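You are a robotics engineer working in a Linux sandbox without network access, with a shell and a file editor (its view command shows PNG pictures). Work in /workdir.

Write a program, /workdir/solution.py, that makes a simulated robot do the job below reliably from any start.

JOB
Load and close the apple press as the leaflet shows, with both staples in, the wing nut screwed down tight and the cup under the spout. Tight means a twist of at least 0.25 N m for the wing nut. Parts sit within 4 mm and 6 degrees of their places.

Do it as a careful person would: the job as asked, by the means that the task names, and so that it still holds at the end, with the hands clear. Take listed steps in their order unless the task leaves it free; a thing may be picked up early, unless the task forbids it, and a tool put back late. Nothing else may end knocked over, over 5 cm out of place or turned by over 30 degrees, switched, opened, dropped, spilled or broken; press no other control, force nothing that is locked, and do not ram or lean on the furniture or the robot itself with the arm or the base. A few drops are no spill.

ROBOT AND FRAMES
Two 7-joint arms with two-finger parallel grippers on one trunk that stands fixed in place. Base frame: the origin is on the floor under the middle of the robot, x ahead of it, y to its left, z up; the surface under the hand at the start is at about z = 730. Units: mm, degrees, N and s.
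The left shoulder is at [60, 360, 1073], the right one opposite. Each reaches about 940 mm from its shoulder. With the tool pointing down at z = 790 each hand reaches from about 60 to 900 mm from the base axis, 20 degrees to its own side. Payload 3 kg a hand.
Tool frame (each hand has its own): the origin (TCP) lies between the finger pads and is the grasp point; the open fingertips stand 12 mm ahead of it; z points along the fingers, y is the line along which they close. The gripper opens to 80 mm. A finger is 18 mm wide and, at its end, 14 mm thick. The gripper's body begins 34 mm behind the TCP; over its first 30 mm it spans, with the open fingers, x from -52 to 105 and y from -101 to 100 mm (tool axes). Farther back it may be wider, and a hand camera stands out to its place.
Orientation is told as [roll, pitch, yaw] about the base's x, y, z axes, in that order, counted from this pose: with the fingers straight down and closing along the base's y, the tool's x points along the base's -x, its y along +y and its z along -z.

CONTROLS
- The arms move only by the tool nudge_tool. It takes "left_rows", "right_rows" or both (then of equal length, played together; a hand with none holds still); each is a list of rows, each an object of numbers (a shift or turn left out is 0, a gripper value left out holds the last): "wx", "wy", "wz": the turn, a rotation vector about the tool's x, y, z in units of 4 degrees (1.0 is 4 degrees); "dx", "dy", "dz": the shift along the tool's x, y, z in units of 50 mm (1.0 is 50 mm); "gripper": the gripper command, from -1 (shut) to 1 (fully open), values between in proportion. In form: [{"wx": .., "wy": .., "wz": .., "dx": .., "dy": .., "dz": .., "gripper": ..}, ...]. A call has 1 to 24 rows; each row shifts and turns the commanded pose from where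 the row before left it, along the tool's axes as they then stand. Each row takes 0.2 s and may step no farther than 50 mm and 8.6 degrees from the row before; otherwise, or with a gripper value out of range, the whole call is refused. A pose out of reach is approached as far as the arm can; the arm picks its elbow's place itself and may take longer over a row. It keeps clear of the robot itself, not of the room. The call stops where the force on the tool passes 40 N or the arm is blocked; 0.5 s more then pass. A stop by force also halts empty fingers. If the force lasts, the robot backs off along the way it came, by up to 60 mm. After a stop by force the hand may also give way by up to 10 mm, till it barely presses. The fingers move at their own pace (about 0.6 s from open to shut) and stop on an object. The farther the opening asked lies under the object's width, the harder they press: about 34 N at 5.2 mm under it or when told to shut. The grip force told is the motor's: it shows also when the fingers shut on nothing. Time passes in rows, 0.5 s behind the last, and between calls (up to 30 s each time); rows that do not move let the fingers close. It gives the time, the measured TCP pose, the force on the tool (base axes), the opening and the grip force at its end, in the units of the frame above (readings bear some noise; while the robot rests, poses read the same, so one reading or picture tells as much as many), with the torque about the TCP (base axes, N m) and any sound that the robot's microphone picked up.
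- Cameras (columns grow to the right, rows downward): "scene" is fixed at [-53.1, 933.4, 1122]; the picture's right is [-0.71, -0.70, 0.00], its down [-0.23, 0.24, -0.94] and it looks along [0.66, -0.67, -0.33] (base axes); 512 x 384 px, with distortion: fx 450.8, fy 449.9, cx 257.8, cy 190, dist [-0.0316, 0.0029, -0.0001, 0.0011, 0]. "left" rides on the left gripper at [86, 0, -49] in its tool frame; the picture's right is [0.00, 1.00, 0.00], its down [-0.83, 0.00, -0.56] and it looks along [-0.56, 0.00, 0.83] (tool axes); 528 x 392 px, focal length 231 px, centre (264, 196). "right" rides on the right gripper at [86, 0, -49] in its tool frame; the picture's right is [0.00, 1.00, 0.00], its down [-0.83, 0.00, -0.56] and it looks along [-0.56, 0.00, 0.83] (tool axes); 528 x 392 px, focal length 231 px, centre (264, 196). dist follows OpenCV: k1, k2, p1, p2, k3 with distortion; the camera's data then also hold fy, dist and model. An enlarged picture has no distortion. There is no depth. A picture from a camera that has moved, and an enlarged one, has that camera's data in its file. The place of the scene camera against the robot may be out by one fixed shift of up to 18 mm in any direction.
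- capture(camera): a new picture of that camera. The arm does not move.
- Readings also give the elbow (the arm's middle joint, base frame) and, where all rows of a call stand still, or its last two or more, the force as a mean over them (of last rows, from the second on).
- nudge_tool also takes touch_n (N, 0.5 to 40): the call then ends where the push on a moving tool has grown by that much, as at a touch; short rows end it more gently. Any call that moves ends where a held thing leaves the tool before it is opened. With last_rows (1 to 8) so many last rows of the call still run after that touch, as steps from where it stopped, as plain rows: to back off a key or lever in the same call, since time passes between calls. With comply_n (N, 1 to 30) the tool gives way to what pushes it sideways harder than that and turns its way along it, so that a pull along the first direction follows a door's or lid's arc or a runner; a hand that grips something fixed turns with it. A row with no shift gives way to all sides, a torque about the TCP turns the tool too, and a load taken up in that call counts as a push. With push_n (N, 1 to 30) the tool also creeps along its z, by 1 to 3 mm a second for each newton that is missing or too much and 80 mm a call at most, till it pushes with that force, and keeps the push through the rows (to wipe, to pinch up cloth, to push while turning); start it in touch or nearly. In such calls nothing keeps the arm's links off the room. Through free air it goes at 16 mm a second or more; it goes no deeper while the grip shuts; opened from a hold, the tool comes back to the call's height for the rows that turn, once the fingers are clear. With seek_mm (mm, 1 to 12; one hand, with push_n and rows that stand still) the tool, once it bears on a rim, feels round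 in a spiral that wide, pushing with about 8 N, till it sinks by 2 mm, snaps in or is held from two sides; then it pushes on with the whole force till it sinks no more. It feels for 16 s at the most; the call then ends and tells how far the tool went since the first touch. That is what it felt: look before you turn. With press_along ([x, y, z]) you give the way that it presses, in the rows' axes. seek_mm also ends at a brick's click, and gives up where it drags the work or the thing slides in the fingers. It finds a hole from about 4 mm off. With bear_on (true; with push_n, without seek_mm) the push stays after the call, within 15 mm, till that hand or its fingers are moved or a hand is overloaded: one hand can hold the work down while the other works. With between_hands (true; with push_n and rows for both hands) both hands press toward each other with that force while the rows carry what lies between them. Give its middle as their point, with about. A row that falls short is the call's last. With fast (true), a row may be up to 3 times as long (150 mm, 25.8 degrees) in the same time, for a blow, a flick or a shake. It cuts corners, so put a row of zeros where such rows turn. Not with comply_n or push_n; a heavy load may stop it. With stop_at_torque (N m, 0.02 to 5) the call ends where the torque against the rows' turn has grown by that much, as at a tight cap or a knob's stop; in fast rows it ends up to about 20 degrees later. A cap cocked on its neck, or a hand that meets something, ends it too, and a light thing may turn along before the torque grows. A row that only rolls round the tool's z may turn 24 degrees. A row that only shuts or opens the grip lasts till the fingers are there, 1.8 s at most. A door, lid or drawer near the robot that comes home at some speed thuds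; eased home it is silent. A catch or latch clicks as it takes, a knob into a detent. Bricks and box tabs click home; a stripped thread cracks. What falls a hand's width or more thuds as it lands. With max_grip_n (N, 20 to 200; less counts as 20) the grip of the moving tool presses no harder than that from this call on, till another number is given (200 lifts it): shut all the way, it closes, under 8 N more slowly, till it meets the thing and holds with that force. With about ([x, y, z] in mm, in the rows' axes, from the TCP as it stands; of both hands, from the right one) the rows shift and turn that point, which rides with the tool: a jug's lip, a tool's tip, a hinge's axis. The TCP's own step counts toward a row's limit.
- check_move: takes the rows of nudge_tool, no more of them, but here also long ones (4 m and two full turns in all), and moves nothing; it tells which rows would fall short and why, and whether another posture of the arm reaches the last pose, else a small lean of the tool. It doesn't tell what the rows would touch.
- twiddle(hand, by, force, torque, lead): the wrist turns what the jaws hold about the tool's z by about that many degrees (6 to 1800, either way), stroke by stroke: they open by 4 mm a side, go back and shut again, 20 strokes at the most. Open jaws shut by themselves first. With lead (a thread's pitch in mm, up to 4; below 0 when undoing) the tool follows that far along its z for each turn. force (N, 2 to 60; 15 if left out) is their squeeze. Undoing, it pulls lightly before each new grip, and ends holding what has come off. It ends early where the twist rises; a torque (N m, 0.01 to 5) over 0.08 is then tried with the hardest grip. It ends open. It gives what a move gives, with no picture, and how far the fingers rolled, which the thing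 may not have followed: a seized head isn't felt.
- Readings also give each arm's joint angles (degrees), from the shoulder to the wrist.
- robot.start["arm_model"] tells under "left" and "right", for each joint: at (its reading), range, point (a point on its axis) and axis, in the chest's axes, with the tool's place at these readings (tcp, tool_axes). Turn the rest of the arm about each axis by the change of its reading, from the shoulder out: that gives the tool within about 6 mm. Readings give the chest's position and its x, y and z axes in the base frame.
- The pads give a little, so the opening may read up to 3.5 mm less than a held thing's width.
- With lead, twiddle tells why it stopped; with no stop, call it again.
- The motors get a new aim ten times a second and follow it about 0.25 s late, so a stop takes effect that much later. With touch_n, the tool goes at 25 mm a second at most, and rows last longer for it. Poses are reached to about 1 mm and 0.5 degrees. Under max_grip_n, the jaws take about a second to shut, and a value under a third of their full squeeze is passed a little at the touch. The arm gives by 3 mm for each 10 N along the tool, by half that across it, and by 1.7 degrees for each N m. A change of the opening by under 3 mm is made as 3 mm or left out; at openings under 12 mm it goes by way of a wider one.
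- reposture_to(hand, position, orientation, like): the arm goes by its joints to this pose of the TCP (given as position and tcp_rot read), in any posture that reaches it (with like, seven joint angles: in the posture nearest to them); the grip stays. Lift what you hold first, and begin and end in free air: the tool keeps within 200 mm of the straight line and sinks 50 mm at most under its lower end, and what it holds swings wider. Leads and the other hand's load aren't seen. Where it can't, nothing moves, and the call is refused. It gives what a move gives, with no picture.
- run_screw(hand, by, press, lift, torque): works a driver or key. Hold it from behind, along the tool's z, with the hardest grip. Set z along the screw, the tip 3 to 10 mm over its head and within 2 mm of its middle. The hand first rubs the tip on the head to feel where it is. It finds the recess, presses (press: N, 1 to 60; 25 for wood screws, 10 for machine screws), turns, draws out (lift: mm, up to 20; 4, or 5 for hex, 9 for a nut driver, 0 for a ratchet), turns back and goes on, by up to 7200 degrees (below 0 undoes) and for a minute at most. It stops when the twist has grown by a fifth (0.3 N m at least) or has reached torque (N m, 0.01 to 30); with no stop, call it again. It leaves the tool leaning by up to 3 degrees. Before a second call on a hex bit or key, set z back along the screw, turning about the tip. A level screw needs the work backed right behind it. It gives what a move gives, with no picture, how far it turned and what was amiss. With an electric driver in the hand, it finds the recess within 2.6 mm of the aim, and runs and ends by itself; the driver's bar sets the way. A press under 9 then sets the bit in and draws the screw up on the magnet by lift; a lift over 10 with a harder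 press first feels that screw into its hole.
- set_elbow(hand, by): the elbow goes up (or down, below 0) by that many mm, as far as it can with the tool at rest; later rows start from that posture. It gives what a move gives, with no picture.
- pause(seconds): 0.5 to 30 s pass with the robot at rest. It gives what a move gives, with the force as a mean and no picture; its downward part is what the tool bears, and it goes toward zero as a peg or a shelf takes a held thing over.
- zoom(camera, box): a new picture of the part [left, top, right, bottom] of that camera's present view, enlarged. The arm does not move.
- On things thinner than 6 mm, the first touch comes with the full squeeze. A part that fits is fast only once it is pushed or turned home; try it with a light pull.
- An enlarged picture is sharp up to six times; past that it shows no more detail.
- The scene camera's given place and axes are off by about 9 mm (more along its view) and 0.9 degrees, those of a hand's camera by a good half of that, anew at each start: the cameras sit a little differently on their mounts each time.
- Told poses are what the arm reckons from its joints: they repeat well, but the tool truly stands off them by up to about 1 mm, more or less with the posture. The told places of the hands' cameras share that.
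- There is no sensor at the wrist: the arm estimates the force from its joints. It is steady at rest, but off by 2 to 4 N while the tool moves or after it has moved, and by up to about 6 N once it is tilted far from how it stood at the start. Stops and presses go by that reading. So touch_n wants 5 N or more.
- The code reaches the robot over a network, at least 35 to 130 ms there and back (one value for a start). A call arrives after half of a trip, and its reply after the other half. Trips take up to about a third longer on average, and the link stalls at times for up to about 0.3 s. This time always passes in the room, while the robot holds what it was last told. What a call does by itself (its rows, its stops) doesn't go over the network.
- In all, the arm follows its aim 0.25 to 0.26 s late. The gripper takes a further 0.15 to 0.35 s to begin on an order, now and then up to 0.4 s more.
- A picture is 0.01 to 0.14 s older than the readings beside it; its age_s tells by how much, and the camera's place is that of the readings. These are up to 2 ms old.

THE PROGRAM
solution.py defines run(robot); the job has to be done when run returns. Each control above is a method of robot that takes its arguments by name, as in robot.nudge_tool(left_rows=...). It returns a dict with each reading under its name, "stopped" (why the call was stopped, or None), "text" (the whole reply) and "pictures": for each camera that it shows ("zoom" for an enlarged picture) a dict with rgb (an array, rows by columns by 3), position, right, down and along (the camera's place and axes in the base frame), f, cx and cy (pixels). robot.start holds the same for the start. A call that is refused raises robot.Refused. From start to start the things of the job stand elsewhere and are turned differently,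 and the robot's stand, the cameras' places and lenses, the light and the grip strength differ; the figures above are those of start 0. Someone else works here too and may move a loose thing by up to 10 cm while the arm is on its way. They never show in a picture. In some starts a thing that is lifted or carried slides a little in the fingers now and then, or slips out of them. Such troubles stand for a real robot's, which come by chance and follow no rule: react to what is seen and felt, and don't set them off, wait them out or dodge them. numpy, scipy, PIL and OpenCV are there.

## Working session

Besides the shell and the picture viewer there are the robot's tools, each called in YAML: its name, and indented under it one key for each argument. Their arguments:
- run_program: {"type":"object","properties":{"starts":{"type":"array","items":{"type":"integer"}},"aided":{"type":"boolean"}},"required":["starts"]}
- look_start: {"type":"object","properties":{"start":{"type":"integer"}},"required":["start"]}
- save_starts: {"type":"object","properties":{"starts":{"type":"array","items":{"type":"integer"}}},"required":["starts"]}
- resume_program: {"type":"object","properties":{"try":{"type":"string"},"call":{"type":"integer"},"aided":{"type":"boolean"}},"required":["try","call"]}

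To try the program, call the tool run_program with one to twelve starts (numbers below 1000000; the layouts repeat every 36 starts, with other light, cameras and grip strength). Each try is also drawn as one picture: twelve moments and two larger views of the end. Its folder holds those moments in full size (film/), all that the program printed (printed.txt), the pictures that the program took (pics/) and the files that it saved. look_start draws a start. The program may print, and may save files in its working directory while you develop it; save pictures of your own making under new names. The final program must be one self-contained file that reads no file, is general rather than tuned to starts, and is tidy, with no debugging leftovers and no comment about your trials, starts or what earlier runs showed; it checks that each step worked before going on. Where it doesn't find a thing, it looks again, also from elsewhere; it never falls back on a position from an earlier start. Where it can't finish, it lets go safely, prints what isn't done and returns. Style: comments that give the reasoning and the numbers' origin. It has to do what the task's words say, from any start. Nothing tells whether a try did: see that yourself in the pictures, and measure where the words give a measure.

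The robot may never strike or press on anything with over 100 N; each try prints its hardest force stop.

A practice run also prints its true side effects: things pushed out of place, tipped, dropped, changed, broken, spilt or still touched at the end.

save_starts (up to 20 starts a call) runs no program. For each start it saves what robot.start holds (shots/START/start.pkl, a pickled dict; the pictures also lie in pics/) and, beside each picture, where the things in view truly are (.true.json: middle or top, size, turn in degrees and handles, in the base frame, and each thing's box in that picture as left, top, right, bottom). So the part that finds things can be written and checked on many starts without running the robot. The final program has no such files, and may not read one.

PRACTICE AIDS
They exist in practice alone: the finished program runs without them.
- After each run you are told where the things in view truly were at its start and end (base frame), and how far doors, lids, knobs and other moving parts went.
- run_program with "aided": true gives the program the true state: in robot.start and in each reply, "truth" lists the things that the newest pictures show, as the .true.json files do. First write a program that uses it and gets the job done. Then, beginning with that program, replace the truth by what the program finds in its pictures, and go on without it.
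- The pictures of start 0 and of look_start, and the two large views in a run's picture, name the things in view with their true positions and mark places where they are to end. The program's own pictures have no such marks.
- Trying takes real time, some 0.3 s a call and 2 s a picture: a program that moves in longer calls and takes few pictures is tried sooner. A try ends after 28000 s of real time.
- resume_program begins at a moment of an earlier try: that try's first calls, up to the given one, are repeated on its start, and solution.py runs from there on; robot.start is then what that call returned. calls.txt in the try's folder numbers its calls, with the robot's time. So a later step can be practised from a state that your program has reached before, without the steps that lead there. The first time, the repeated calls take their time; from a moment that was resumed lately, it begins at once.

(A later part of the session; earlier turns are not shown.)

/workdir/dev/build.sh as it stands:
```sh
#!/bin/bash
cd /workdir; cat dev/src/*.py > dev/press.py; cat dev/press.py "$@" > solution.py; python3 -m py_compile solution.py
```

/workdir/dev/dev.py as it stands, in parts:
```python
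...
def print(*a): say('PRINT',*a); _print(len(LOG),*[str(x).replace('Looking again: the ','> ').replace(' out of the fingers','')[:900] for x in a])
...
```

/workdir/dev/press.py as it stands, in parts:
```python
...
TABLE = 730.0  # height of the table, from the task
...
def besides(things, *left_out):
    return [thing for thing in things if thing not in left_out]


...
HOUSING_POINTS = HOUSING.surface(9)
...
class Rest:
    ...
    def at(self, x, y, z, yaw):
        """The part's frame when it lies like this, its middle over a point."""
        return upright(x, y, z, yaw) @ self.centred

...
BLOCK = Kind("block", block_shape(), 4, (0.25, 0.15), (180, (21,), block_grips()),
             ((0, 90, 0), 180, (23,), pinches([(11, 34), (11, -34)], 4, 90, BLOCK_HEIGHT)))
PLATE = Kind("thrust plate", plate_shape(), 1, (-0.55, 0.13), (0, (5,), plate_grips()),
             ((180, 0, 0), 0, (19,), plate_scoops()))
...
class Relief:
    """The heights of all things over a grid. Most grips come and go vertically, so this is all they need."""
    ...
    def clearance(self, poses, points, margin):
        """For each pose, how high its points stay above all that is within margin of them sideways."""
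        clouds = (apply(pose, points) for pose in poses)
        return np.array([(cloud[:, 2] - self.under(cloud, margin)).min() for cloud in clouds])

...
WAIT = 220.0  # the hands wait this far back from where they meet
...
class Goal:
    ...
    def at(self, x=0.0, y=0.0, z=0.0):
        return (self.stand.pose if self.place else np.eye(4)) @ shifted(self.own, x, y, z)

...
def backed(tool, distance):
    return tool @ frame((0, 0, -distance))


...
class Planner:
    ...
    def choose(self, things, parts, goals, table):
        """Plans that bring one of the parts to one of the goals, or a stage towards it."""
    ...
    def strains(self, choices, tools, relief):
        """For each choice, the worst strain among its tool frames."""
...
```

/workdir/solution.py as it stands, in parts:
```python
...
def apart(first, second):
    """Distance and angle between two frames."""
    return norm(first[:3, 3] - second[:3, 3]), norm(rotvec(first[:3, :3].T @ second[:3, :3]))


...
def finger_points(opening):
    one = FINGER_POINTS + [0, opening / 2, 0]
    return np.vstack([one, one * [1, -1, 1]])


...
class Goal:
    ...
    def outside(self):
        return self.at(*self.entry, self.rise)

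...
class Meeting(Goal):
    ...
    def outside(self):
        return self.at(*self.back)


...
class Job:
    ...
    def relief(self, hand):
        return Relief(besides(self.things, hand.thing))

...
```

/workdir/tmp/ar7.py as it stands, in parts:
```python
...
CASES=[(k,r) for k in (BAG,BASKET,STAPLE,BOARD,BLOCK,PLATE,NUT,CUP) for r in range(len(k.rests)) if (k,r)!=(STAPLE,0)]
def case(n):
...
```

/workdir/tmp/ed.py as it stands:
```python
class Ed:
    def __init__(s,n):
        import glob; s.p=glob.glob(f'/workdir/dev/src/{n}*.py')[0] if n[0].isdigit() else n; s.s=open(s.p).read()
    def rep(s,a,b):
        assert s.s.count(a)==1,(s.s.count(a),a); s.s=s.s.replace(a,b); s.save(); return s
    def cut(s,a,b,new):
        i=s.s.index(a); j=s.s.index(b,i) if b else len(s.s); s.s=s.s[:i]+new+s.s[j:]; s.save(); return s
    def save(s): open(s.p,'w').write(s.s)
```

resume_program:
  try: "063_start369"
  call: 734

```text
start 369: the program ran to its end; ended at 1206 s after 6 calls; force stops 1, the hardest at 40 N; side effects: ap nut is still touched; picture: runs/065_start369/film.png
truly, at the start (base frame, mm): press stand middle [624.0, 239.0, 854.0], turned -88.0 degrees; basket half middle [387.0, 500.0, 774.0], turned -114.0 degrees; pomace bag middle [833.0, 381.0, 767.0], turned 90.0 degrees; press board middle [644.0, -21.0, 744.0], turned -103.0 degrees; basket staple middle [624.0, 743.0, 764.0], turned -79.0 degrees; press block middle [427.0, 142.0, 741.0], turned -81.0 degrees; press block middle [436.0, -87.0, 741.0], turned -89.0 degrees; basket half middle [582.0, 537.0, 774.0], turned -85.0 degrees; pomace bag middle [774.0, 606.0, 767.0], turned 76.0 degrees; press board middle [763.0, -14.0, 744.0], turned -94.0 degrees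; basket staple middle [563.0, 730.0, 764.0], turned -79.0 degrees; press block middle [392.0, 21.0, 741.0], turned 70.0 degrees; press block middle [373.0, -178.0, 741.0], turned -27.0 degrees; thrust plate middle [615.0, -262.0, 740.0], turned -94.0 degrees; juice cup middle [401.0, 679.0, 752.0], turned -59.0 degrees; wing nut middle [758.0, -300.0, 745.0], turned -57.0 degrees
truly, at the end (base frame, mm): press stand middle [624.0, 239.0, 854.0], turned -88.0 degrees; basket half middle [666.0, 280.0, 850.0], turned -88.0 degrees; pomace bag middle [667.0, 280.0, 847.0], turned -88.0 degrees; press board middle [660.0, 280.0, 898.0], turned -88.0 degrees; basket staple middle [620.0, 374.0, 880.0], turned -87.0 degrees; press block middle [624.0, 238.0, 907.0], turned -88.0 degrees; press block middle [622.0, 319.0, 907.0], turned -88.0 degrees; basket half middle [580.0, 277.0, 850.0], turned 92.0 degrees; pomace bag middle [581.0, 277.0, 847.0], turned 91.0 degrees; press board middle [585.0, 277.0, 898.0], turned 93.0 degrees; basket staple middle [627.0, 183.0, 880.0], turned -88.0 degrees; press block middle [654.0, 279.0, 929.0], turned 2.0 degrees; press block middle [593.0, 278.0, 929.0], turned 2.0 degrees; thrust plate middle [623.0, 279.0, 950.0], turned -95.0 degrees; juice cup middle [401.0, 679.0, 752.0], turned -59.0 degrees; wing nut middle [506.0, -244.0, 1024.0], turned 166.0 degrees
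taken
0.014711331752788232 [[271.0, 620.0, 1160.0], [271.0, 620.0, 1160.0], [271.0, 620.0, 1154.0], [271.0, 620.0, 1148.0], [271.0, 620.0, 1142.0], [271.0, 620.0, 1136.0], [271.0, 620.0, 1130.0], [271.0, 620.0, 1124.0], [271.0, 620.0, 1118.0], [271.0, 620.0, 1112.0], [271.0, 620.0, 1106.0], [271.0, 620.0, 1100.0], [271.0, 620.0, 1094.0], [271.0, 620.0, 1088.0], [271.0, 620.0, 1088.0], [271.0, 620.0, 1088.0]]
16 [{'dx': -0.0, 'dy': -0.0, 'dz': 0.0, 'wx': -0.0, 'wy': 0.0, 'wz': 0.0}, {'dx': -0.0, 'dy': -0.0, 'dz': 0.0, 'wx': -0.0, 'wy': 0.0, 'wz': 0.0}, {'dx': -0.001, 'dy': 0.0, 'dz': 0.12, 'wx': -0.0, 'wy': 0.0, 'wz': 0.0}, {'dx': -0.001, 'dy': 0.0, 'dz': 0.12, 'wx': -0.0, 'wy': 0.0, 'wz': 0.0}, {'dx': -0.001, 'dy': 0.0, 'dz': 0.12, 'wx': -0.0, 'wy': 0.0, 'wz': 0.0}]
0 None 1202.4 [270.6, 619.8, 1159.8] [0.1, 1.3, -0.5] [-51.4, -41.1, 0.4, 143.0, 0.0, 78.2, -81.0] [-30.0, 246.0, 1364.9]
1 None 1203.2 [270.6, 619.8, 1159.8] [0.0, 1.2, -0.6] [-51.4, -41.1, 0.4, 143.0, 0.0, 78.2, -81.0] [-30.0, 246.0, 1364.9]
2 None 1203.9 [270.8, 619.9, 1153.9] [0.8, 0.1, -0.4] [-51.3, -41.1, 0.4, 143.8, 0.0, 77.4, -80.9] [-30.0, 246.0, 1364.9]
3 None 1204.7 [270.9, 620.0, 1147.6] [0.4, 1.7, 0.6] [-51.2, -41.0, 0.3, 144.7, 0.0, 76.5, -80.9] [-31.0, 245.9, 1366.1]
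4 None 1205.4 [271.0, 620.0, 1142.1] [0.4, 2.8, 0.1] [-51.2, -41.0, 0.3, 145.5, -0.1, 75.6, -80.8] [-30.9, 247.0, 1366.0]
5 None 1206.2 [271.2, 619.8, 1135.7] [1.4, 1.9, -1.1] [-51.1, -40.9, 0.2, 146.4, -0.1, 74.7, -80.8] [-30.9, 247.0, 1366.0]
```

```bash
cd /workdir && cat > dev/x7.py <<'EOF'

def run(robot):
    print(robot.start["text"])
    for cam in ("scene", "left", "right"):
        robot.capture(camera=cam)
EOF
./dev/build.sh dev/x7.py; grep -n "MEETING_POINTS =" -B3 -A2 dev/press.py; sed -n '/^class Meeting/,/^class Plan/p' dev/src/30_planning.py
```

```text
840-AWKWARD = 6.5  # a detour is weighed once the straight transfer costs more than this
841-DESPERATE = 16.0  # and dragging once that does too
842-FRICTION = 0.45  # of wood or cloth on a table top
843:MEETING_POINTS = ((490, -60, TABLE + 180), (490, -30, TABLE + 280), (490, 0, TABLE + 380))  # both arms reach here
844-WAIT = 220.0  # the hands wait this far back from where they meet
845-# A way at best stays above the tallest loose part wherever that may stand. For more cost it
class Meeting(Goal):
    """A pose in the air at which the other hand takes a part over, to carry it onward to a goal or the table."""

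    def __init__(self, pose, giving, hand, grip, onward):
        super().__init__(pose)
        self.hand, self.grip, self.onward = hand, grip, onward
        self.back = -WAIT * (pose @ giving.tool)[:3, 2]

    def above(self):
        return self.at(*self.back / 2)

    def outside(self):
        return self.at(*self.back)


@dataclass
class Plan:
```

resume_program:
  try: "063_start369"
  call: 684

```text
start 369: the program ran to its end; ended at 1110 s after 3 calls; force stops 1, the hardest at 40 N; side effects: ap nut is still touched; ap half1 is still touched; picture: runs/066_start369/film.png
truly, at the start (base frame, mm): press stand middle [624.0, 239.0, 854.0], turned -88.0 degrees; basket half middle [387.0, 500.0, 774.0], turned -114.0 degrees; pomace bag middle [833.0, 381.0, 767.0], turned 90.0 degrees; press board middle [644.0, -21.0, 744.0], turned -103.0 degrees; basket staple middle [624.0, 743.0, 764.0], turned -79.0 degrees; press block middle [427.0, 142.0, 741.0], turned -81.0 degrees; press block middle [436.0, -87.0, 741.0], turned -89.0 degrees; basket half middle [582.0, 537.0, 774.0], turned -85.0 degrees; pomace bag middle [774.0, 606.0, 767.0], turned 76.0 degrees; press board middle [763.0, -14.0, 744.0], turned -94.0 degrees; basket staple middle [563.0, 730.0, 764.0], turned -79.0 degrees; press block middle [392.0, 21.0, 741.0], turned 70.0 degrees; press block middle [373.0, -178.0, 741.0], turned -27.0 degrees; thrust plate middle [615.0, -262.0, 740.0], turned -94.0 degrees; juice cup middle [401.0, 679.0, 752.0], turned -59.0 degrees; wing nut middle [758.0, -300.0, 745.0], turned -57.0 degrees
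truly, at the end (base frame, mm): press stand middle [624.0, 239.0, 854.0], turned -88.0 degrees; basket half middle [666.0, 280.0, 850.0], turned -88.0 degrees; pomace bag middle [667.0, 280.0, 847.0], turned -88.0 degrees; press board middle [660.0, 280.0, 898.0], turned -88.0 degrees; basket staple middle [620.0, 374.0, 880.0], turned -87.0 degrees; press block middle [622.0, 319.0, 907.0], turned -88.0 degrees; basket half middle [580.0, 277.0, 850.0], turned 92.0 degrees; press board middle [585.0, 277.0, 898.0], turned 93.0 degrees; press block middle [654.0, 279.0, 929.0], turned 2.0 degrees; juice cup middle [401.0, 679.0, 752.0], turned -59.0 degrees; wing nut middle [476.0, -283.0, 903.0], turned -179.0 degrees
time_s: 1110.2
left_position: [475.9, 162.1, 963.1]
left_tcp_rot: [-90.2, -30.4, -0.1]
left_wrist_force: [-2.0, 1.0, -1.8]
left_wrist_torque: [-0.09, 0.25, 0.24]
left_grip_width: 80.1
left_grip_force: 0.0
left_joint angles: [-19.0, 13.7, 17.7, 143.3, 86.6, 87.1, -96.7]
left_elbow: [211.0, 384.8, 1360.9]
right_position: [504.8, -283.0, 919.7]
right_tcp_rot: [89.7, -30.2, 0.7]
right_wrist_force: [-5.8, -4.5, -7.3]
right_wrist_torque: [0.35, -0.36, -0.84]
right_grip_width: 11.2
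right_grip_force: 29.8
right_joint angles: [-10.1, 25.3, -7.5, 131.9, 74.9, 99.3, -99.0]
right_elbow: [264.0, -406.8, 1324.1]
left joints allow a turn about the tool's z of: [110.0, -210.0]
chest position: [0.3, 0.1, 1073.0]
chest axes: [[1.0, 0.0, -0.0003], [0.0, 1.0, -0.0001], [0.0003, 0.0001, 1.0]]
stops so far: 1, the hardest at 40 N
stopped in row 3 (left hand): the force on the tool passed its limit at 40 N (the readings are from after the stop); the commanded pose is now the measured one
```

```bash
cd /workdir && ./dev/build.sh && python - <<'EOF'
import cv2,glob,numpy as np
fs=sorted(glob.glob('/workdir/runs/066_start369/pics/*.png'),key=lambda f:int(f.split('/')[-1].split('_')[0]))[-3:]
print(fs)
ims=[cv2.resize(cv2.imread(f),(640,480)) for f in fs]
ims.append(0*ims[0])
cv2.imwrite('/workdir/tmp/a.png',np.vstack([np.hstack(ims[:2]),np.hstack(ims[2:])]))
EOF
grep -n "HOUSING_POINTS\|HOUSING =\|GRIPPER =" dev/src/20_parts.py dev/src/10_geometry.py; sed -n '/^class Relief/,/^class Goal/p' dev/src/30_planning.py
```

```text
['/workdir/runs/066_start369/pics/737_scene.png', '/workdir/runs/066_start369/pics/738_left.png', '/workdir/runs/066_start369/pics/739_right.png']
dev/src/20_parts.py:92:HOUSING = Shape([Solid(np.vstack([box(-19, 19, -102, 101, -35, -35), box(-25, 25, -104, 101, -112, -112)])),
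dev/src/20_parts.py:99:HOUSING_POINTS = HOUSING.surface(9)
dev/src/20_parts.py:294:GRIPPER = Kind("gripper", HOUSING, 2, None, (360, ()))
class Relief:
    """The heights of all things over a grid. Most grips come and go vertically, so this is all they need."""

    CELL = 2.0
    CORNER = np.array([-200.0, -1100.0])  # the grid covers what the hands reach in front of the robot
    SHAPE = (750, 1250)

    def __init__(self, things):
        self.heights = np.full(self.SHAPE, TABLE, np.float32)
        self.grown = {}
        for thing in things:
            for solid in thing.kind.shape.solids:
                self.add(solid, thing.pose)
        self.tree = cKDTree(np.vstack([np.zeros((0, 3))] + [apply(thing.pose, thing.kind.points) for thing in things]))

    def add(self, solid, pose):
        cells = (apply(pose, solid.corners)[:, :2] - self.CORNER) / self.CELL
        low = np.clip(np.floor(cells.min(0)).astype(int), 0, self.SHAPE)
        high = np.clip(np.ceil(cells.max(0)).astype(int) + 1, 0, self.SHAPE)
        grid = np.mgrid[low[0]:high[0], low[1]:high[1]].transpose(1, 2, 0) * self.CELL + self.CORNER
        planes = solid.planes @ inv(pose)
        level = -(grid @ planes[:, :2].T + planes[:, 3]) / (planes[:, 2] + 1e-9)
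        top, bottom = level[..., planes[:, 2] >= -1e-9].min(-1), level[..., planes[:, 2] < -1e-9].max(-1)
        patch = self.heights[low[0]:high[0], low[1]:high[1]]
        np.maximum(patch, np.where(top >= bottom, top, 0), out=patch, casting="unsafe")

    def distance(self, points):
        """How far the points are from the table or the nearest thing."""
        return np.minimum(self.tree.query(points, distance_upper_bound=2 * BULK)[0], points[..., 2] - TABLE)

    def under(self, points, margin):
        """The greatest height within margin of each point, sideways."""
        if margin not in self.grown:
            size = 2 * int(round(margin / self.CELL)) + 1
            self.grown[margin] = cv2.dilate(self.heights, cv2.getStructuringElement(cv2.MORPH_ELLIPSE, (size, size)))
        cells = np.clip(np.rint((points[..., :2] - self.CORNER) / self.CELL), 0, np.subtract(self.SHAPE, 1)).astype(int)
        return self.grown[margin][cells[..., 0], cells[..., 1]]

    def clearance(self, poses, points, margin):
        """For each pose, how high its points stay above all that is within margin of them sideways."""
        clouds = (apply(pose, points) for pose in poses)
        return np.array([(cloud[:, 2] - self.under(cloud, margin)).min() for cloud in clouds])

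    def crowding(self, tool, opening):
        """0 where the hand has ample room, more where it has little, infinite where it does not fit.

        Things are measured to about 1 mm and the arm adds as much, so less room than that costs the most.
        """
        if (self.clearance([tool], finger_points(opening), 0)[0] < 0.5
                or self.clearance([tool], HOUSING_POINTS, 2)[0] < 2):
            return np.inf
        tight = [self.clearance([tool], finger_points(opening), 2)[0] < 0.5,
                 self.clearance([tool], finger_points(opening), 4)[0] < 0.5,
                 self.clearance([tool], HOUSING_POINTS, 6)[0] < 4,
                 self.clearance([tool], HOUSING_POINTS, 12)[0] < 4]
        return float(np.dot(tight, [1.0, 0.5, 1.0, 0.4]))


# ---------------------------------------------------------------- planning a transfer

HOVER = 60.0  # the look before a grip is taken from this far above it
APPROACH = 50.0  # and the hand feels its way in from this far
LIFT = 40.0  # a part is lifted straight by this much; that draws a staple out of its holder
RELEASE = 8.0  # the jaws open by this much to let go
OPENINGS = (26.0, 12.0)  # and by this much more than the part's width to take it
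DETOUR = 2.5  # the cost of putting a part down on the way, on the scale of strain and crowding
AWKWARD = 6.5  # a detour is weighed once the straight transfer costs more than this
DESPERATE = 16.0  # and dragging once that does too
FRICTION = 0.45  # of wood or cloth on a table top
MEETING_POINTS = ((490, -60, TABLE + 180), (490, -30, TABLE + 280), (490, 0, TABLE + 380))  # both arms reach here
WAIT = 220.0  # the hands wait this far back from where they meet
# A way at best stays above the tallest loose part wherever that may stand. For more cost it
# goes as high as the screw, for the forearm's sake, or hugs the table, for the reach's.
FLOORS = ((TABLE + BASKET_HEIGHT, 0.0), (TABLE + SCREW_TOP, 0.3), (TABLE, 0.8))


class Goal:
```

View /workdir/tmp/a.png

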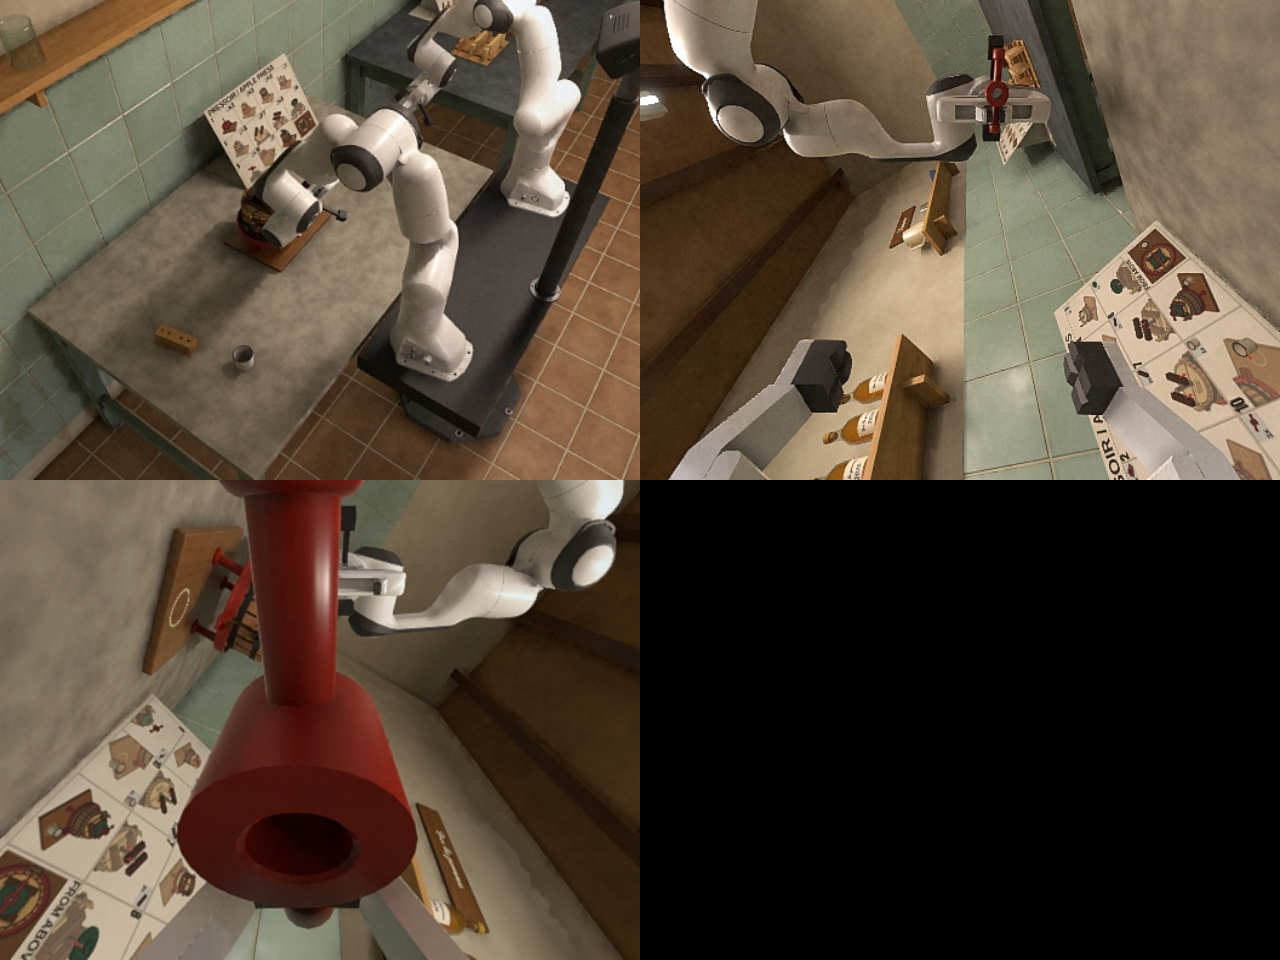

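```bash
cd /workdir; cat tmp/ar7.py; cat tmp/mv.py | head -50; sed -n 85,104p dev/src/20_parts.py
```

```text
from st8 import *
import glob,os,re
runs=sorted(d.split('/')[-1] for d in glob.glob('/workdir/runs/05[16]_start*') if '== cup' in open(d+'/dev.txt').read())
CASES=[(k,r) for k in (BAG,BASKET,STAPLE,BOARD,BLOCK,PLATE,NUT,CUP) for r in range(len(k.rests)) if (k,r)!=(STAPLE,0)]
def case(n):
    rng=np.random.default_rng(n); kind,R=CASES[n%len(CASES)]; run=runs[rng.integers(len(runs))]
    call=int(re.search(r'^(\d+) == '+kind.name,open(f'/workdir/runs/{run}/dev.txt').read(),re.M)[1])
    th,table,pl=state(run,call); stand=[t for t in th if t.kind is STAND][0]
    own=[t for t in th if t.kind is kind and not t.place]; part=own[rng.integers(len(own))]; start=part.middle(); rel=Relief(besides(th,part))
    while True:
        xy=(start+rng.uniform(0,1.1)*(stand.pose[:3,3]-start))[:2]+rng.normal(0,70,2); part.pose=kind.rests[R].at(*xy,TABLE,rng.uniform(0,360))
        if rel.clearance([part.pose],kind.points,2)[0]>-1 and depth_in(table,part.middle())>kind.shape.radius: break
    step=[s for s in leaflet_steps() if s[0].kind is kind][0]; place=step[rng.integers(len(step))]
    return rng,run,th,table,pl,part,stand,[Goal(p,place,stand) for p in place.poses()],R,xy
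if __name__=='__main__':
  for n in range(int(sys.argv[1]),int(sys.argv[2])):
    rng,run,th,table,pl,part,stand,goals,R,xy=case(n); hist=[]; t0=time.time()
    for k in range(6):
        plans=pl.choose(th,[part],goals,table)
        if not plans: hist.append('NONE'); break
        p=min(plans,key=lambda p:p.cost); g=p.goal; hist.append(f'{"Place" if g.place else type(g).__name__[:4]}{p.cost:.0f}')
        if g.place or isinstance(g,Meeting): break
        part.detours+=1
        part.pose=between(part.pose,g.at(),1-min(1,rng.uniform(0,14)/apart(part.pose,g.at())[0])) if isinstance(g,Drag) else g.at()
    print(n,part.kind.name,R,run[-3:],np.round(xy),round(norm(xy-stand.pose[:2,3])),':',*hist,f'{time.time()-t0:.0f}s',flush=True)
# parts moved by up to 100 mm: is there a grip or a drag?
import sys,time,pickle; sys.path.insert(0,'/workdir/dev')
from lay import *
np.set_printoptions(precision=0,suppress=True)
LF=pickle.load(open('/workdir/tmp/leaflets.pkl','rb'))
def world(i):
    th,start=layout(i); th.append(Thing(LEAFLET,LF[i][0])); return th,Planner({h:Arm(start,h) for h in HANDS}),LF[i][1]
def cases(i):
    th,pl,table=world(i); stand=[t for t in th if t.kind is STAND][0]
    for step in leaflet_steps():
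        kind=step[0].kind; own=[t for t in th if t.kind is kind and not t.place]
        if kind is not STAPLE and not (kind is BLOCK and len(own)==2):
            for part in own:
                p0=part.pose; rel=Relief(besides(th,part))
                for far,ang in [(100,a) for a in range(0,360,45)]+[(60,a+22) for a in range(0,360,45)]:
                    part.pose=shifted(p0,far*np.cos(np.radians(ang)),far*np.sin(np.radians(ang)))
                    if rel.clearance([part.pose],kind.points,8)[0]>-1 and min(depth_in(table,c) for c in apply(part.pose,kind.shape.corners))>5:
                        yield (i,th.index(part),far,ang),th,pl,table,part,rel,step,stand
                part.pose=p0
        for pc,part in zip(step,own): part.place=pc; part.pose=stand.pose@pc.pose
if __name__=='__main__':
  for i in map(int,sys.argv[1:]):
    n=Counter(); t0=time.time()
    for key,th,pl,table,part,rel,step,stand in cases(i):
        n[part.kind.name[:3]]+=1
        ch=part.rest.choices; ex=[c for c in ch if c[1].exact]
        if pl.takes_of(part,ex,th) or pl.takes_of(part,[c for c in ch if not c[1].exact],th): continue
        d=pl.drags(part,th,rel,table); m=part.middle()
        print(*key,part.kind.name.replace(' ','_'),m[:2],round(yaw_of(part.pose)),'sh',round(min(norm(m[:2]-a.shoulder[:2]) for a in pl.arms.values())),'screw',round(norm(m[:2]-stand.pose[:2,3])),'DRAG' if d else 'NONE',flush=True)
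    print('total',i,dict(n),round(time.time()-t0),flush=True)
SCOOP = 40.0  # the roll at which the gripper's body is 6 mm above the table when an open finger is on it

# Tool frame; from the task's figures and from pictures taken by the other hand.
# A finger's y counts from its pad.
FINGER = Shape([Solid(box(-8.6, 8.6, 0, 9.5, -6, 9.6)), Solid(box(-8.6, 8.6, 9.6, 14.5, -6, 9.6)),
                Solid(np.vstack([box(-8.6, 8.6, 8.4, 15.9, -6, -6), box(-11, 11, 17.5, 25, -23.4, -23.4)])),
                Solid(box(-11, 11, 12.5, 25, -40, -23.4), plain=True)])
HOUSING = Shape([Solid(np.vstack([box(-19, 19, -102, 101, -35, -35), box(-25, 25, -104, 101, -112, -112)])),
                 Solid(box(-52, -28, -17, 17, -77, -40)),
                 Solid(box(74, 108, -14, 14, -70, -33)),
                 Solid(np.vstack([box(74, 80, -5, 5, -68, -56), box(22, 28, -5, 5, -108, -96)])),
                 Solid(lathe([(46, -105), (46, -260)], count=12)),
                 Solid(box(-40, 40, -90, -40, -152, -108))])
FINGER_POINTS = np.vstack([FINGER.surface(4), Solid(box(-9, 9, 0, 14, 9, 12)).surface(4)])  # it touches 12 mm ahead
HOUSING_POINTS = HOUSING.surface(9)


def finger_points(opening):
    one = FINGER_POINTS + [0, opening / 2, 0]
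    return np.vstack([one, one * [1, -1, 1]])
```

```bash
cd /workdir && sed -n '/^class Goal/,/^class Drag/p' dev/src/30_planning.py && sed -n '/^class Planner/,/    def meetings/p' dev/src/30_planning.py; ls -t tmp/*.txt | head; cat tmp/st8.py | head -30
```

```text
class Goal:
    """A pose for a part and the way in to it: on the table, or at a place, riding with the stand."""

    def __init__(self, pose, place=None, stand=None):
        self.own, self.place, self.stand = pose, place, stand
        self.entry, self.rise, self.fall = (place.entry, place.rise, place.fall) if place else ((0, 0), LIFT, 0.0)

    def at(self, x=0.0, y=0.0, z=0.0):
        return (self.stand.pose if self.place else np.eye(4)) @ shifted(self.own, x, y, z)

    def above(self):
        return self.at(z=self.rise)

    def outside(self):
        return self.at(*self.entry, self.rise)

    def crowding(self, grip, relief):
        """The worst crowding of the hand where it lets go and on its level way in."""
        cost = relief.crowding(self.at(z=self.fall) @ grip.tool, min(grip.span + RELEASE, 80))
        for share in np.linspace(1, 0, int(norm(self.entry) / 8), endpoint=False):
            if np.isfinite(cost):
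                tool = self.at(*share * np.array(self.entry), self.rise) @ grip.tool
                cost = max(cost, relief.crowding(tool, grip.span))
        return cost

    def paths(self, start, grip, load, relief):
        """The tool's paths from a grip at start to the release, with their costs."""
        for way, cost in ways_over(relief, shifted(start, z=LIFT), self.outside() @ grip.tool, load):
            yield [*way, self.above() @ grip.tool, self.at() @ grip.tool], cost


class Drag(Goal):
class Planner:
    """Picks hand, grip and way. A choice is a pair of a hand and a grip."""

    def __init__(self, arms):
        self.arms = arms

    def choose(self, things, parts, goals, table):
        """Plans that bring one of the parts to one of the goals, or a stage towards it."""
        kind = parts[0].kind
        direct = self.gives(goals, kind.upright.choices, Relief(besides(things, *parts)))
        plans, stages = [], {}
        for part in parts:
            relief = Relief(besides(things, part))
            takes = {(hand, grip): take for (hand, grip), take in self.takes_of(part, part.rest.choices, things).items()
                     if not grip.skew or relief.clearance([grip.swung(part.pose)], kind.points, 4)[0] > -1}
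            gives = direct if part.rest is kind.upright else self.meetings(part, direct, relief)
            plans += self.route(self.pair(part, takes, gives or self.flips(part, takes, relief, table)), relief)
            stages[part] = takes, gives, relief
        if min((plan.cost for plan in plans), default=np.inf) > AWKWARD:
            plans += [plan for part in parts for plan in self.via_table(part, *stages[part], table)]
        if direct and min((plan.cost for plan in plans), default=np.inf) > DESPERATE:
            plans += [plan for part in parts for plan in self.drags(part, things, stages[part][2], table)]
        return plans

    def strains(self, choices, tools, relief):
        """For each choice, the worst strain among its tool frames."""
        strains = np.full(len(choices), np.inf)
        for hand, arm in self.arms.items():
            own = [i for i, choice in enumerate(choices) if choice[0] == hand]
            if own:
                _, each = arm.solve(np.concatenate([tools[i] for i in own]), relief)
                strains[own] = each.reshape(len(own), -1).max(1)
        return strains

    def takes(self, poses, choices, relief):
        """For a part at each of the poses, {choice: (opening, cost)} of the choices that fit."""
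        options, tools = [], []
        for index, pose in enumerate(poses):
            fits = {grip: self.opening(pose, grip, relief) for grip in {grip: None for _, grip in choices}}
            for choice in choices:
                if fits[choice[1]]:
                    options.append((index, choice, *fits[choice[1]]))
                    tools.append([choice[1].before(pose, far) for far in (0, HOVER)])
        found, strains = [{} for _ in poses], self.strains([option[1] for option in options], tools, relief)
        for (index, choice, opening, cost), strain in zip(options, strains):
            if np.isfinite(strain):
                found[index][choice] = opening, cost + strain
        return found

    def takes_of(self, part, choices, things):
        """Like takes, for a part where it lies."""
        if part.askew or any(grip.way != UP for _, grip in choices):  # its own relief would bar a slanting way in
            choices, things = self.fitting(part.kind, part.rest, choices), besides(things, part)
        return self.takes([part.pose], choices, Relief(things))[0]

    def fitting(self, kind, rest, choices):
        """Those of the choices that the part itself leaves room for, if it lies level."""
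        part = Thing(kind, rest.at(0, 0, TABLE + 200, 0))
        own = Relief([part])
        return [(hand, grip) for hand, grip in choices if grip.way != UP or self.opening(part.pose, grip, own)]

    @staticmethod
    def opening(pose, grip, relief):
        """The widest opening with which the grip fits, and its cost; None if it does not fit."""
        steps = 1 if grip.way_out(pose)[2] > 0.9999 else 4  # a slanting way in is tried step by step
        for extra in OPENINGS:
            opening = min(80.0, grip.span + extra) if grip.width else 0.0
            cost = max(relief.crowding(grip.before(pose, HOVER * k / 3), opening) for k in range(steps))
            if np.isfinite(cost):
                return opening, grip.cost + cost + (OPENINGS[0] - extra) / 20
        return None

    def gives(self, goals, choices, relief):
        """{choice: [(goal, cost)]} of the choices that can put a part down at one of the goals."""
        options, tools = [], []
        for goal in goals:
            fits = {grip: goal.crowding(grip, relief) for grip in {grip: None for _, grip in choices}
                    if grip.exact or not goal.place}
            for choice in choices:
                if np.isfinite(fits.get(choice[1], np.inf)):
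                    options.append((choice, goal, fits[choice[1]]))
                    tools.append([goal.at() @ choice[1].tool, shifted(goal.outside() @ choice[1].tool, z=20)])
        found, strains = {}, self.strains([option[0] for option in options], tools, relief)
        for (choice, goal, cost), strain in zip(options, strains):
            if np.isfinite(strain):
                found.setdefault(choice, []).append((goal, cost + strain))
        return found

    @staticmethod
    def pair(thing, takes, gives):
        return [Plan(choice[0], thing, choice[1], opening, goal, cost + more)
                for choice, (opening, cost) in takes.items() for goal, more in gives.get(choice, [])]

    def route(self, plans, relief, tries=20):
        """Those of the cheapest plans for one thing whose whole path the arm can follow."""
        routed = []
        for hand, arm in self.arms.items():
            tried = []
            for plan in sorted((plan for plan in plans if plan.hand == hand), key=lambda plan: plan.cost)[:tries]:
                take = plan.thing.pose @ plan.grip.tool
                load = load_of(plan.thing.kind, inv(plan.grip.tool), plan.grip.span)
                hover = plan.grip.before(plan.thing.pose, HOVER)
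                tried += [replace(plan, cost=plan.cost + cost, path=[hover, take, *path])
                          for path, cost in plan.goal.paths(take, plan.grip, load, relief)]
            if tried:
                starts, _ = arm.solve([plan.path[0] for plan in tried], relief)
                strains = arm.follow(starts, [plan.path for plan in tried], relief)[1].max(1)
                routed += [replace(plan, joints=start, strain=strain, cost=plan.cost + strain)
                           for plan, start, strain in zip(tried, starts, strains) if np.isfinite(strain)]
        return routed

    def via_table(self, thing, takes, gives, relief, table):
        """The first legs of transfers in which the thing is put down on a free spot and taken anew."""
        onward = {choice: min(cost for _, cost in found) for choice, found in gives.items()}
        first = best_choices({choice: cost for choice, (_, cost) in takes.items()})
        goals, later = table_goals(thing.kind, thing.rest, relief, table), {}
        for goal, retakes in zip(goals, self.takes([goal.at() for goal in goals], best_choices(onward), relief)):
            if thing.rest is STAPLE.upright:
                later[goal] = 4 * DETOUR  # it falls over there, and has to be handed over
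            elif retakes:
                second_leg = min(cost + onward[choice] for choice, (_, cost) in retakes.items())
                later[goal] = DETOUR * (1 + thing.detours) + second_leg
        plans = self.pair(thing, takes, self.gives(list(later), first, relief))
        return self.route([replace(plan, cost=plan.cost + later[plan.goal]) for plan in plans], relief)

    def aside(self, things, thing, table):
        """Plans that put a thing down on a free spot."""
        relief = Relief(besides(things, thing))
        takes = self.takes_of(thing, thing.rest.choices, things)
        first = best_choices({choice: cost for choice, (_, cost) in takes.items()})
        gives = self.gives(table_goals(thing.kind, thing.rest, relief, table), first, relief)
        return self.route(self.pair(thing, takes, self.flips(thing, takes, relief, table) or gives), relief)

    @staticmethod
    def flips(thing, takes, relief, table):
        """Like gives, for the plate upside down. It comes to lie where it was, or further back where there is room."""
        found = {}
        for choice, back in itertools.product(takes if thing.rest is PLATE.rests[1] else (), (0, 70, 140)):
            start = thing.pose @ choice[1].tool
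            # As its rim rises, the closing finger first slides it ahead by up to 28 mm.
            swept = [shifted(thing.pose, *far * facing(start)) for far in range(28, -back - 1, -14)]
            goal = Flip(upright(*swept[-1][:3, 3] - [0, 0, PLATE_HEIGHT], 0))
            if (min(depth_in(table, pose[:3, 3]) for pose in swept) > PLATE.shape.radius
                    and relief.clearance(swept, PLATE.points, 2).min() > -1
                    and all(np.isfinite(relief.crowding(tool, 80)) for tool in goal.way(start))):
                found.setdefault(choice, []).append((goal, DETOUR + back / 70))
        return found

    def retakes(self, thing, poses, relief, table):
        """What the best grip would cost with the thing at each of the poses."""
        costs, choices = [], self.fitting(thing.kind, thing.rest, thing.rest.choices)
        for pose, takes in zip(poses, self.takes(poses, choices, relief)):
            useful = self.flips(Thing(PLATE, pose), takes, relief, table) if thing.rest is PLATE.rests[1] else takes
            costs.append(min((takes[choice][1] for choice in useful), default=np.inf))
        return costs

    def drags(self, thing, things, relief, table):
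        """Plans that draw a thing over the table to where a grip fits it."""
        shape, middle = thing.kind.shape, thing.middle()
        corners = apply(thing.pose, shape.corners)
        length = max((thing.pose[:3, :3] * np.ptp(shape.corners, axis=0)).T * [1, 1, 0], key=norm)
        ways = np.array([rot([0, 0, turn]) @ length for turn in range(0, 360, 30)]) / norm(length)
        # The first 15 mm are not checked: the thing may touch what it has come to lie against.
        moves = [(k, shifted(thing.pose, *ways[k] * far)) for k in range(12) for far in (30, 60, 100, 150, 200)
                 if relief.clearance([shifted(thing.pose, *ways[k] * step) for step in range(15, far + 10, 10)],
                                     thing.kind.points, 2).min() > -1
                 and depth_in(table, middle + ways[k] * far) > shape.radius]
        # It may lag behind the fingers; if no grip fits 14 mm short of the goal, a second drag is likely.
        retakes = self.retakes(thing, [pose for _, pose in moves], relief, table)
        short = self.retakes(thing, [shifted(pose, *-14 * ways[k]) for k, pose in moves], relief, table)
        later = [DETOUR * (3 + thing.detours) + min(far + DETOUR, max(far, near)) + apart(thing.pose, pose)[0] / 100
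                 for (_, pose), far, near in zip(moves, retakes, short)]
        foot = cv2.convexHull(np.float32(corners[corners[:, 2] < corners[:, 2].min() + 8, :2]))
        own, plans = Relief([thing]), []
        for spot in middle + np.outer([0, 0.15, -0.15, 0.3, -0.3], length):
            spot[2] = own.under(spot, 10)
            if spot[2] <= TABLE:  # the hollow of a basket half
                continue
            # It tips if the push and its weight together, slanted by the friction, meet the table beside its foot.
            steady = [depth_in(foot, (2 * spot + middle) / 3 + FRICTION * (spot[2] - TABLE) * way) > 0 for way in ways]
            narrow = own.under(spot + 6 * ways, 0).min() < spot[2] - 8  # a finger soon slips off a rim
            grips = list(drag_grips(spot, norm((spot - middle)[:2]) / 30 + 4 * DETOUR * narrow))
            for grip in grips:
                grip.tool, grip.rest = inv(thing.pose) @ grip.tool, thing.rest
            takes = self.takes_of(thing, list(itertools.product(HANDS, grips)), things)
            goals = [(Drag(pose), cost) for (k, pose), cost in zip(moves, later) if np.isfinite(cost) and steady[k]]
            plans += self.pair(thing, takes, dict.fromkeys(takes, goals))
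        return self.route(plans, relief, tries=100)

    def free_spot(self, hand, grip, thing, relief, table):
        """A goal on the table for a thing that is held already; a little above it if the hand does not get so low."""
        goals = table_goals(thing.kind, grip.rest, relief, table)
        for height in (0, 10, 20, 30):
            for found in self.gives([Goal(goal.at(z=height)) for goal in goals], [(hand, grip)], relief).values():
                # A way of 300 mm, or a turn of 120 degrees, costs 1.
                costs = {goal: cost + np.dot(apart(goal.at(), thing.pose), [1 / 300, 1 / 120]) for goal, cost in found}
                return min(costs, key=costs.get)
        raise Trouble(f"there is no room to put the {thing.kind.name} down", thing)

    def meetings(self, part, direct, relief):
tmp/sb.txt
tmp/sa.txt
tmp/q1.txt
tmp/q2.txt
tmp/dl.txt
tmp/o2_v12.txt
tmp/o1_v12.txt
tmp/nb.txt
tmp/na.txt
tmp/mc.txt
import sys,pickle,time; sys.path.insert(0,'/workdir/dev')
from press import *
np.set_printoptions(precision=1,suppress=True)
KINDS={k.name:k for k in SEARCH_ORDER}
def state(run,after):
    LOG,NOTES,model,MARKS=pickle.load(open(f'/workdir/runs/{run}/log.pkl','rb'))
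    note=[n for n in NOTES if n[0]>after][0]; th=[]
    for name,pose,placed in note[6]:
        t=Thing(KINDS[name],pose); t.place=placed or None; th.append(t)
    rd={}
    for _,_,d in LOG[:5]: rd.update(d)
    rd['arm_model']=model
    return th,MARKS[-1][4],Planner({h:Arm(rd,h) for h in HANDS})
```

```bash
cd /workdir/tmp && export OMP_NUM_THREADS=1 OPENBLAS_NUM_THREADS=1 && cat > ar8.py <<'EOF'
# tipped parts: the plan, and the least height of both housings / of the part over all things along the meeting's line
from ar7 import *
for n in range(int(sys.argv[1]),int(sys.argv[2])):
    kind,R=CASES[n%len(CASES)]
    if R==0 or kind is BLOCK or kind is PLATE: continue
    rng,run,th,table,pl,part,stand,goals,R,xy=case(n); t0=time.time(); hist=[]; note=''
    for k in range(4):
        plans=pl.choose(th,[part],goals,table)
        if not plans: hist.append('NONE'); break
        p=min(plans,key=lambda p:p.cost); g=p.goal; hist.append(f'{"Place" if g.place else type(g).__name__[:4]}{p.cost:.1f}')
        if isinstance(g,Meeting):
            rel=Relief(besides(th,part)); sh=np.linspace(0,1,12)
            c=[rel.clearance([backed(g.at()@gr.tool,WAIT*s) for s in sh],HOUSING_POINTS,4).min() for gr in (p.grip,g.grip)]+[rel.clearance([g.at(*s*g.back) for s in sh],kind.points,4).min()]
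            note=f'{np.round(c)} z{g.at()[2,3]-TABLE:.0f}'+(' LOW' if min(c)<5 else '')
        if g.place or isinstance(g,Meeting): break
        part.detours+=1; part.pose=g.at()
    print(n,part.kind.name,R,run[-3:],':',*hist,note,f'{time.time()-t0:.0f}s',flush=True)
EOF
(timeout 560 python ar8.py 0 150 > r13a.txt 2>&1 &) ; timeout 560 python ar8.py 150 300 > r13b.txt 2>&1; cat r13a.txt r13b.txt | wc -l; grep -c Meet r13a.txt r13b.txt; grep -h "LOW\|NONE" r13a.txt r13b.txt; tail -1 r13a.txt r13b.txt 2>/dev/null
```

```text
182
r13a.txt:92
r13b.txt:88
56 board 1 307 : Meet4.7 [ 94. -22. 116.] z153 LOW 3s
74 basket half 2 312 : Meet9.9 [ 12. 103. -10.] z111 LOW 4s
87 wing nut 1 316 : Meet5.1 [156. -44. 203.] z272 LOW 1s
97 basket half 2 312 : Meet9.8 [ 12. 103. -10.] z111 LOW 4s
98 basket half 3 307 : Meet4.2 [-0. 77. 31.] z163 LOW 4s
113 cup 1 303 : NONE  4s
136 cup 1 322 : Meet4.0 [ -2. 118. 143.] z158 LOW 2s
137 cup 2 314 : Meet3.9 [-22. 207. 249.] z284 LOW 3s
166 basket half 2 320 : Goal10.7 Meet9.5 [ 50. 126. -27.] z280 LOW 8s
185 bag 1 303 : NONE  3s
188 basket half 1 310 : Meet4.4 [137. 186.  -6.] z265 LOW 3s
190 basket half 3 303 : Meet4.8 [ 28. 159.  -5.] z205 LOW 5s
194 board 1 322 : Meet6.6 [ -3. 173. 118.] z242 LOW 6s
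226 wing nut 2 320 : Meet3.7 [ 28. 165. -15.] z266 LOW 3s
259 basket half 3 313 : Meet4.3 [150. -31.  60.] z162 LOW 4s
297 cup 1 312 : Goal7.4 Meet5.0 [102.   3. 143.] z158 LOW 7s
```

```bash
cd /workdir/tmp && export OMP_NUM_THREADS=1 OPENBLAS_NUM_THREADS=1 && python - <<'EOF'
from ed import Ed
e=Ed('30')
e.rep('''        self.hand, self.grip, self.onward = hand, grip, onward
        self.back''','''        self.giving, self.hand, self.grip, self.onward = giving, hand, grip, onward
        self.back''')
e.rep('''    def outside(self):
        return self.at(*self.back)
''','''    def outside(self):
        return self.at(*self.back)

    def clearance(self, kind, relief):
        """How high both hands and the part stay above all things, from where they wait to where they meet."""
        shares = np.linspace(0, 1, 9)  # the steps are shorter than twice the 16 mm that are kept free sideways
        tools = [backed(self.at() @ grip.tool, share * WAIT) for grip in (self.giving, self.grip) for share in shares]
        return min(relief.clearance(tools, np.vstack([HOUSING_POINTS, finger_points(80)]), 16).min(),
                   relief.clearance([self.at(*share * self.back) for share in shares], kind.points, 16).min())
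''')
e.rep('''            if len(kept) < 4 and all(apart(meeting.at(), other.at())[1] > 40 for other, _ in kept):
                tools = (backed(meeting.at() @ grip.tool, back)
                         for grip in (choice[1], meeting.grip) for back in (0, WAIT / 2))
                if relief.clearance(tools, HOUSING_POINTS, 16).min() > 25:
                    found[choice] = kept + [(meeting, costs[index])]
''','''            if (len(kept) < 4 and all(apart(meeting.at(), other.at())[1] > 40 for other, _ in kept)
                    and meeting.clearance(part.kind, relief) > 25):
                found[choice] = kept + [(meeting, costs[index])]
''')
EOF
cd .. && ./dev/build.sh && awk 'length>120' solution.py; cd tmp; (timeout 575 python ar8.py 0 150 > r14a.txt 2>&1 &) ; timeout 575 python ar8.py 150 300 > r14b.txt 2>&1; sleep 5; cat r14a.txt r14b.txt | wc -l; grep -c Meet r14a.txt r14b.txt; grep -h "LOW\|NONE" r14a.txt r14b.txt; for n in 56 74 87 98 136 137 166 188 190 194 226 259 297; do grep -h "^$n " r14?.txt; done
```

```text
182
r14a.txt:92
r14b.txt:88
113 cup 1 303 : NONE  4s
185 bag 1 303 : NONE  3s
56 board 1 307 : Meet4.8 [209.  53. 201.] z243 4s
74 basket half 2 312 : Meet10.2 [ 41. 126.  54.] z116 5s
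87 wing nut 1 316 : Meet5.1 [156.  51. 203.] z272 1s
98 basket half 3 307 : Meet4.2 [40. 95. 50.] z133 6s
136 cup 1 322 : Meet4.1 [ 90. 226. 243.] z258 2s
137 cup 2 314 : Meet3.9 [ 35. 201. 249.] z283 4s
166 basket half 2 320 : Goal10.9 Meet8.9 [162. 226.  71.] z380 10s
188 basket half 1 310 : Meet4.8 [246. 307. 120.] z359 4s
190 basket half 3 303 : Meet4.8 [ 64. 167.  46.] z221 7s
194 board 1 322 : Meet6.6 [ 67. 227. 204.] z258 7s
226 wing nut 2 320 : Meet3.8 [162.  28. 238.] z293 4s
259 basket half 3 313 : Meet4.4 [127.  48.  68.] z148 6s
297 cup 1 312 : Goal7.5 Meet5.2 [202. 127. 243.] z258 8s
```

```bash
cd /workdir/tmp && python - <<'EOF'
from ed import Ed
e=Ed('30')
e.rep('''            costs += self.strains(choices, [[tool, backed(tool, WAIT)] for tool in tools], relief)
''','''            lines = [[backed(tool, back) for back in (0, WAIT / 2, WAIT)] for tool in tools]
            costs += self.strains(choices, lines, relief)
''')
EOF
cd .. && ./dev/build.sh; grep -n "40 N\|limit" runs/0[2-6]*/dev.txt | cut -c1-260 | head -20; cat runs/058_start300/printed.txt | cut -c1-250 | head -20
```

```text
runs/056_start317/dev.txt:178:419       stopped: stopped in row 9 (left hand): the force on the tool passed its limit at 40 N (the readings are from after the stop); the commanded
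runs/058_start300/dev.txt:14:27       stopped: stopped in row 1 (left hand): the force on the tool passed its limit at 40 N (the readings are from after the stop); the commanded
runs/058_start300/dev.txt:15:27 PRINT the left hand ended 1 mm short (stopped in row 1 (left hand): the force on the tool passed its limit at 40 N (the readings are from after the stop); the commanded pose is now the measured one)
18 repo ok [647.0, 297.0, 1088.0] [6.0, -2.0, 0.0, 125.0, -4.0, 37.0, -171.0] [22.0, -2.0, -16.0, 125.0, -4.0, 37.0, -171.0]
27 the left hand ended 1 mm short (stopped in row 1 (left hand): the force on the tool passed its limit at 40 N (the readings are from after the stop); the commanded pose is now the measured one)
44 the basket half has been moved to where a grip fits
53 repo ok [604.0, 395.0, 1088.0] [-10.0, -4.0, 2.0, 123.0, 20.0, 56.0, -79.0] [-8.0, -4.0, -0.0, 124.0, 20.0, 56.0, -79.0]
74 the basket half has been moved to where a grip fits
84 repo ok [597.0, 428.0, 1088.0] [-14.0, -5.0, 2.0, 123.0, 21.0, 57.0, -83.0] [-24.0, -5.0, 12.0, 124.0, 22.0, 57.0, -83.0]
94 repo ok [701.0, 447.0, 1088.0] [9.0, 4.0, -18.0, 126.0, -16.0, 12.0, -186.0] [13.0, 4.0, -22.0, 126.0, -15.0, 12.0, -187.0]
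125 repo ok [270.0, 620.0, 1088.0] [-46.0, -40.0, -5.0, 153.0, -3.0, 67.0, -78.0] [-44.0, -40.0, -6.0, 153.0, -5.0, 67.0, -77.0]
188 next staple
```

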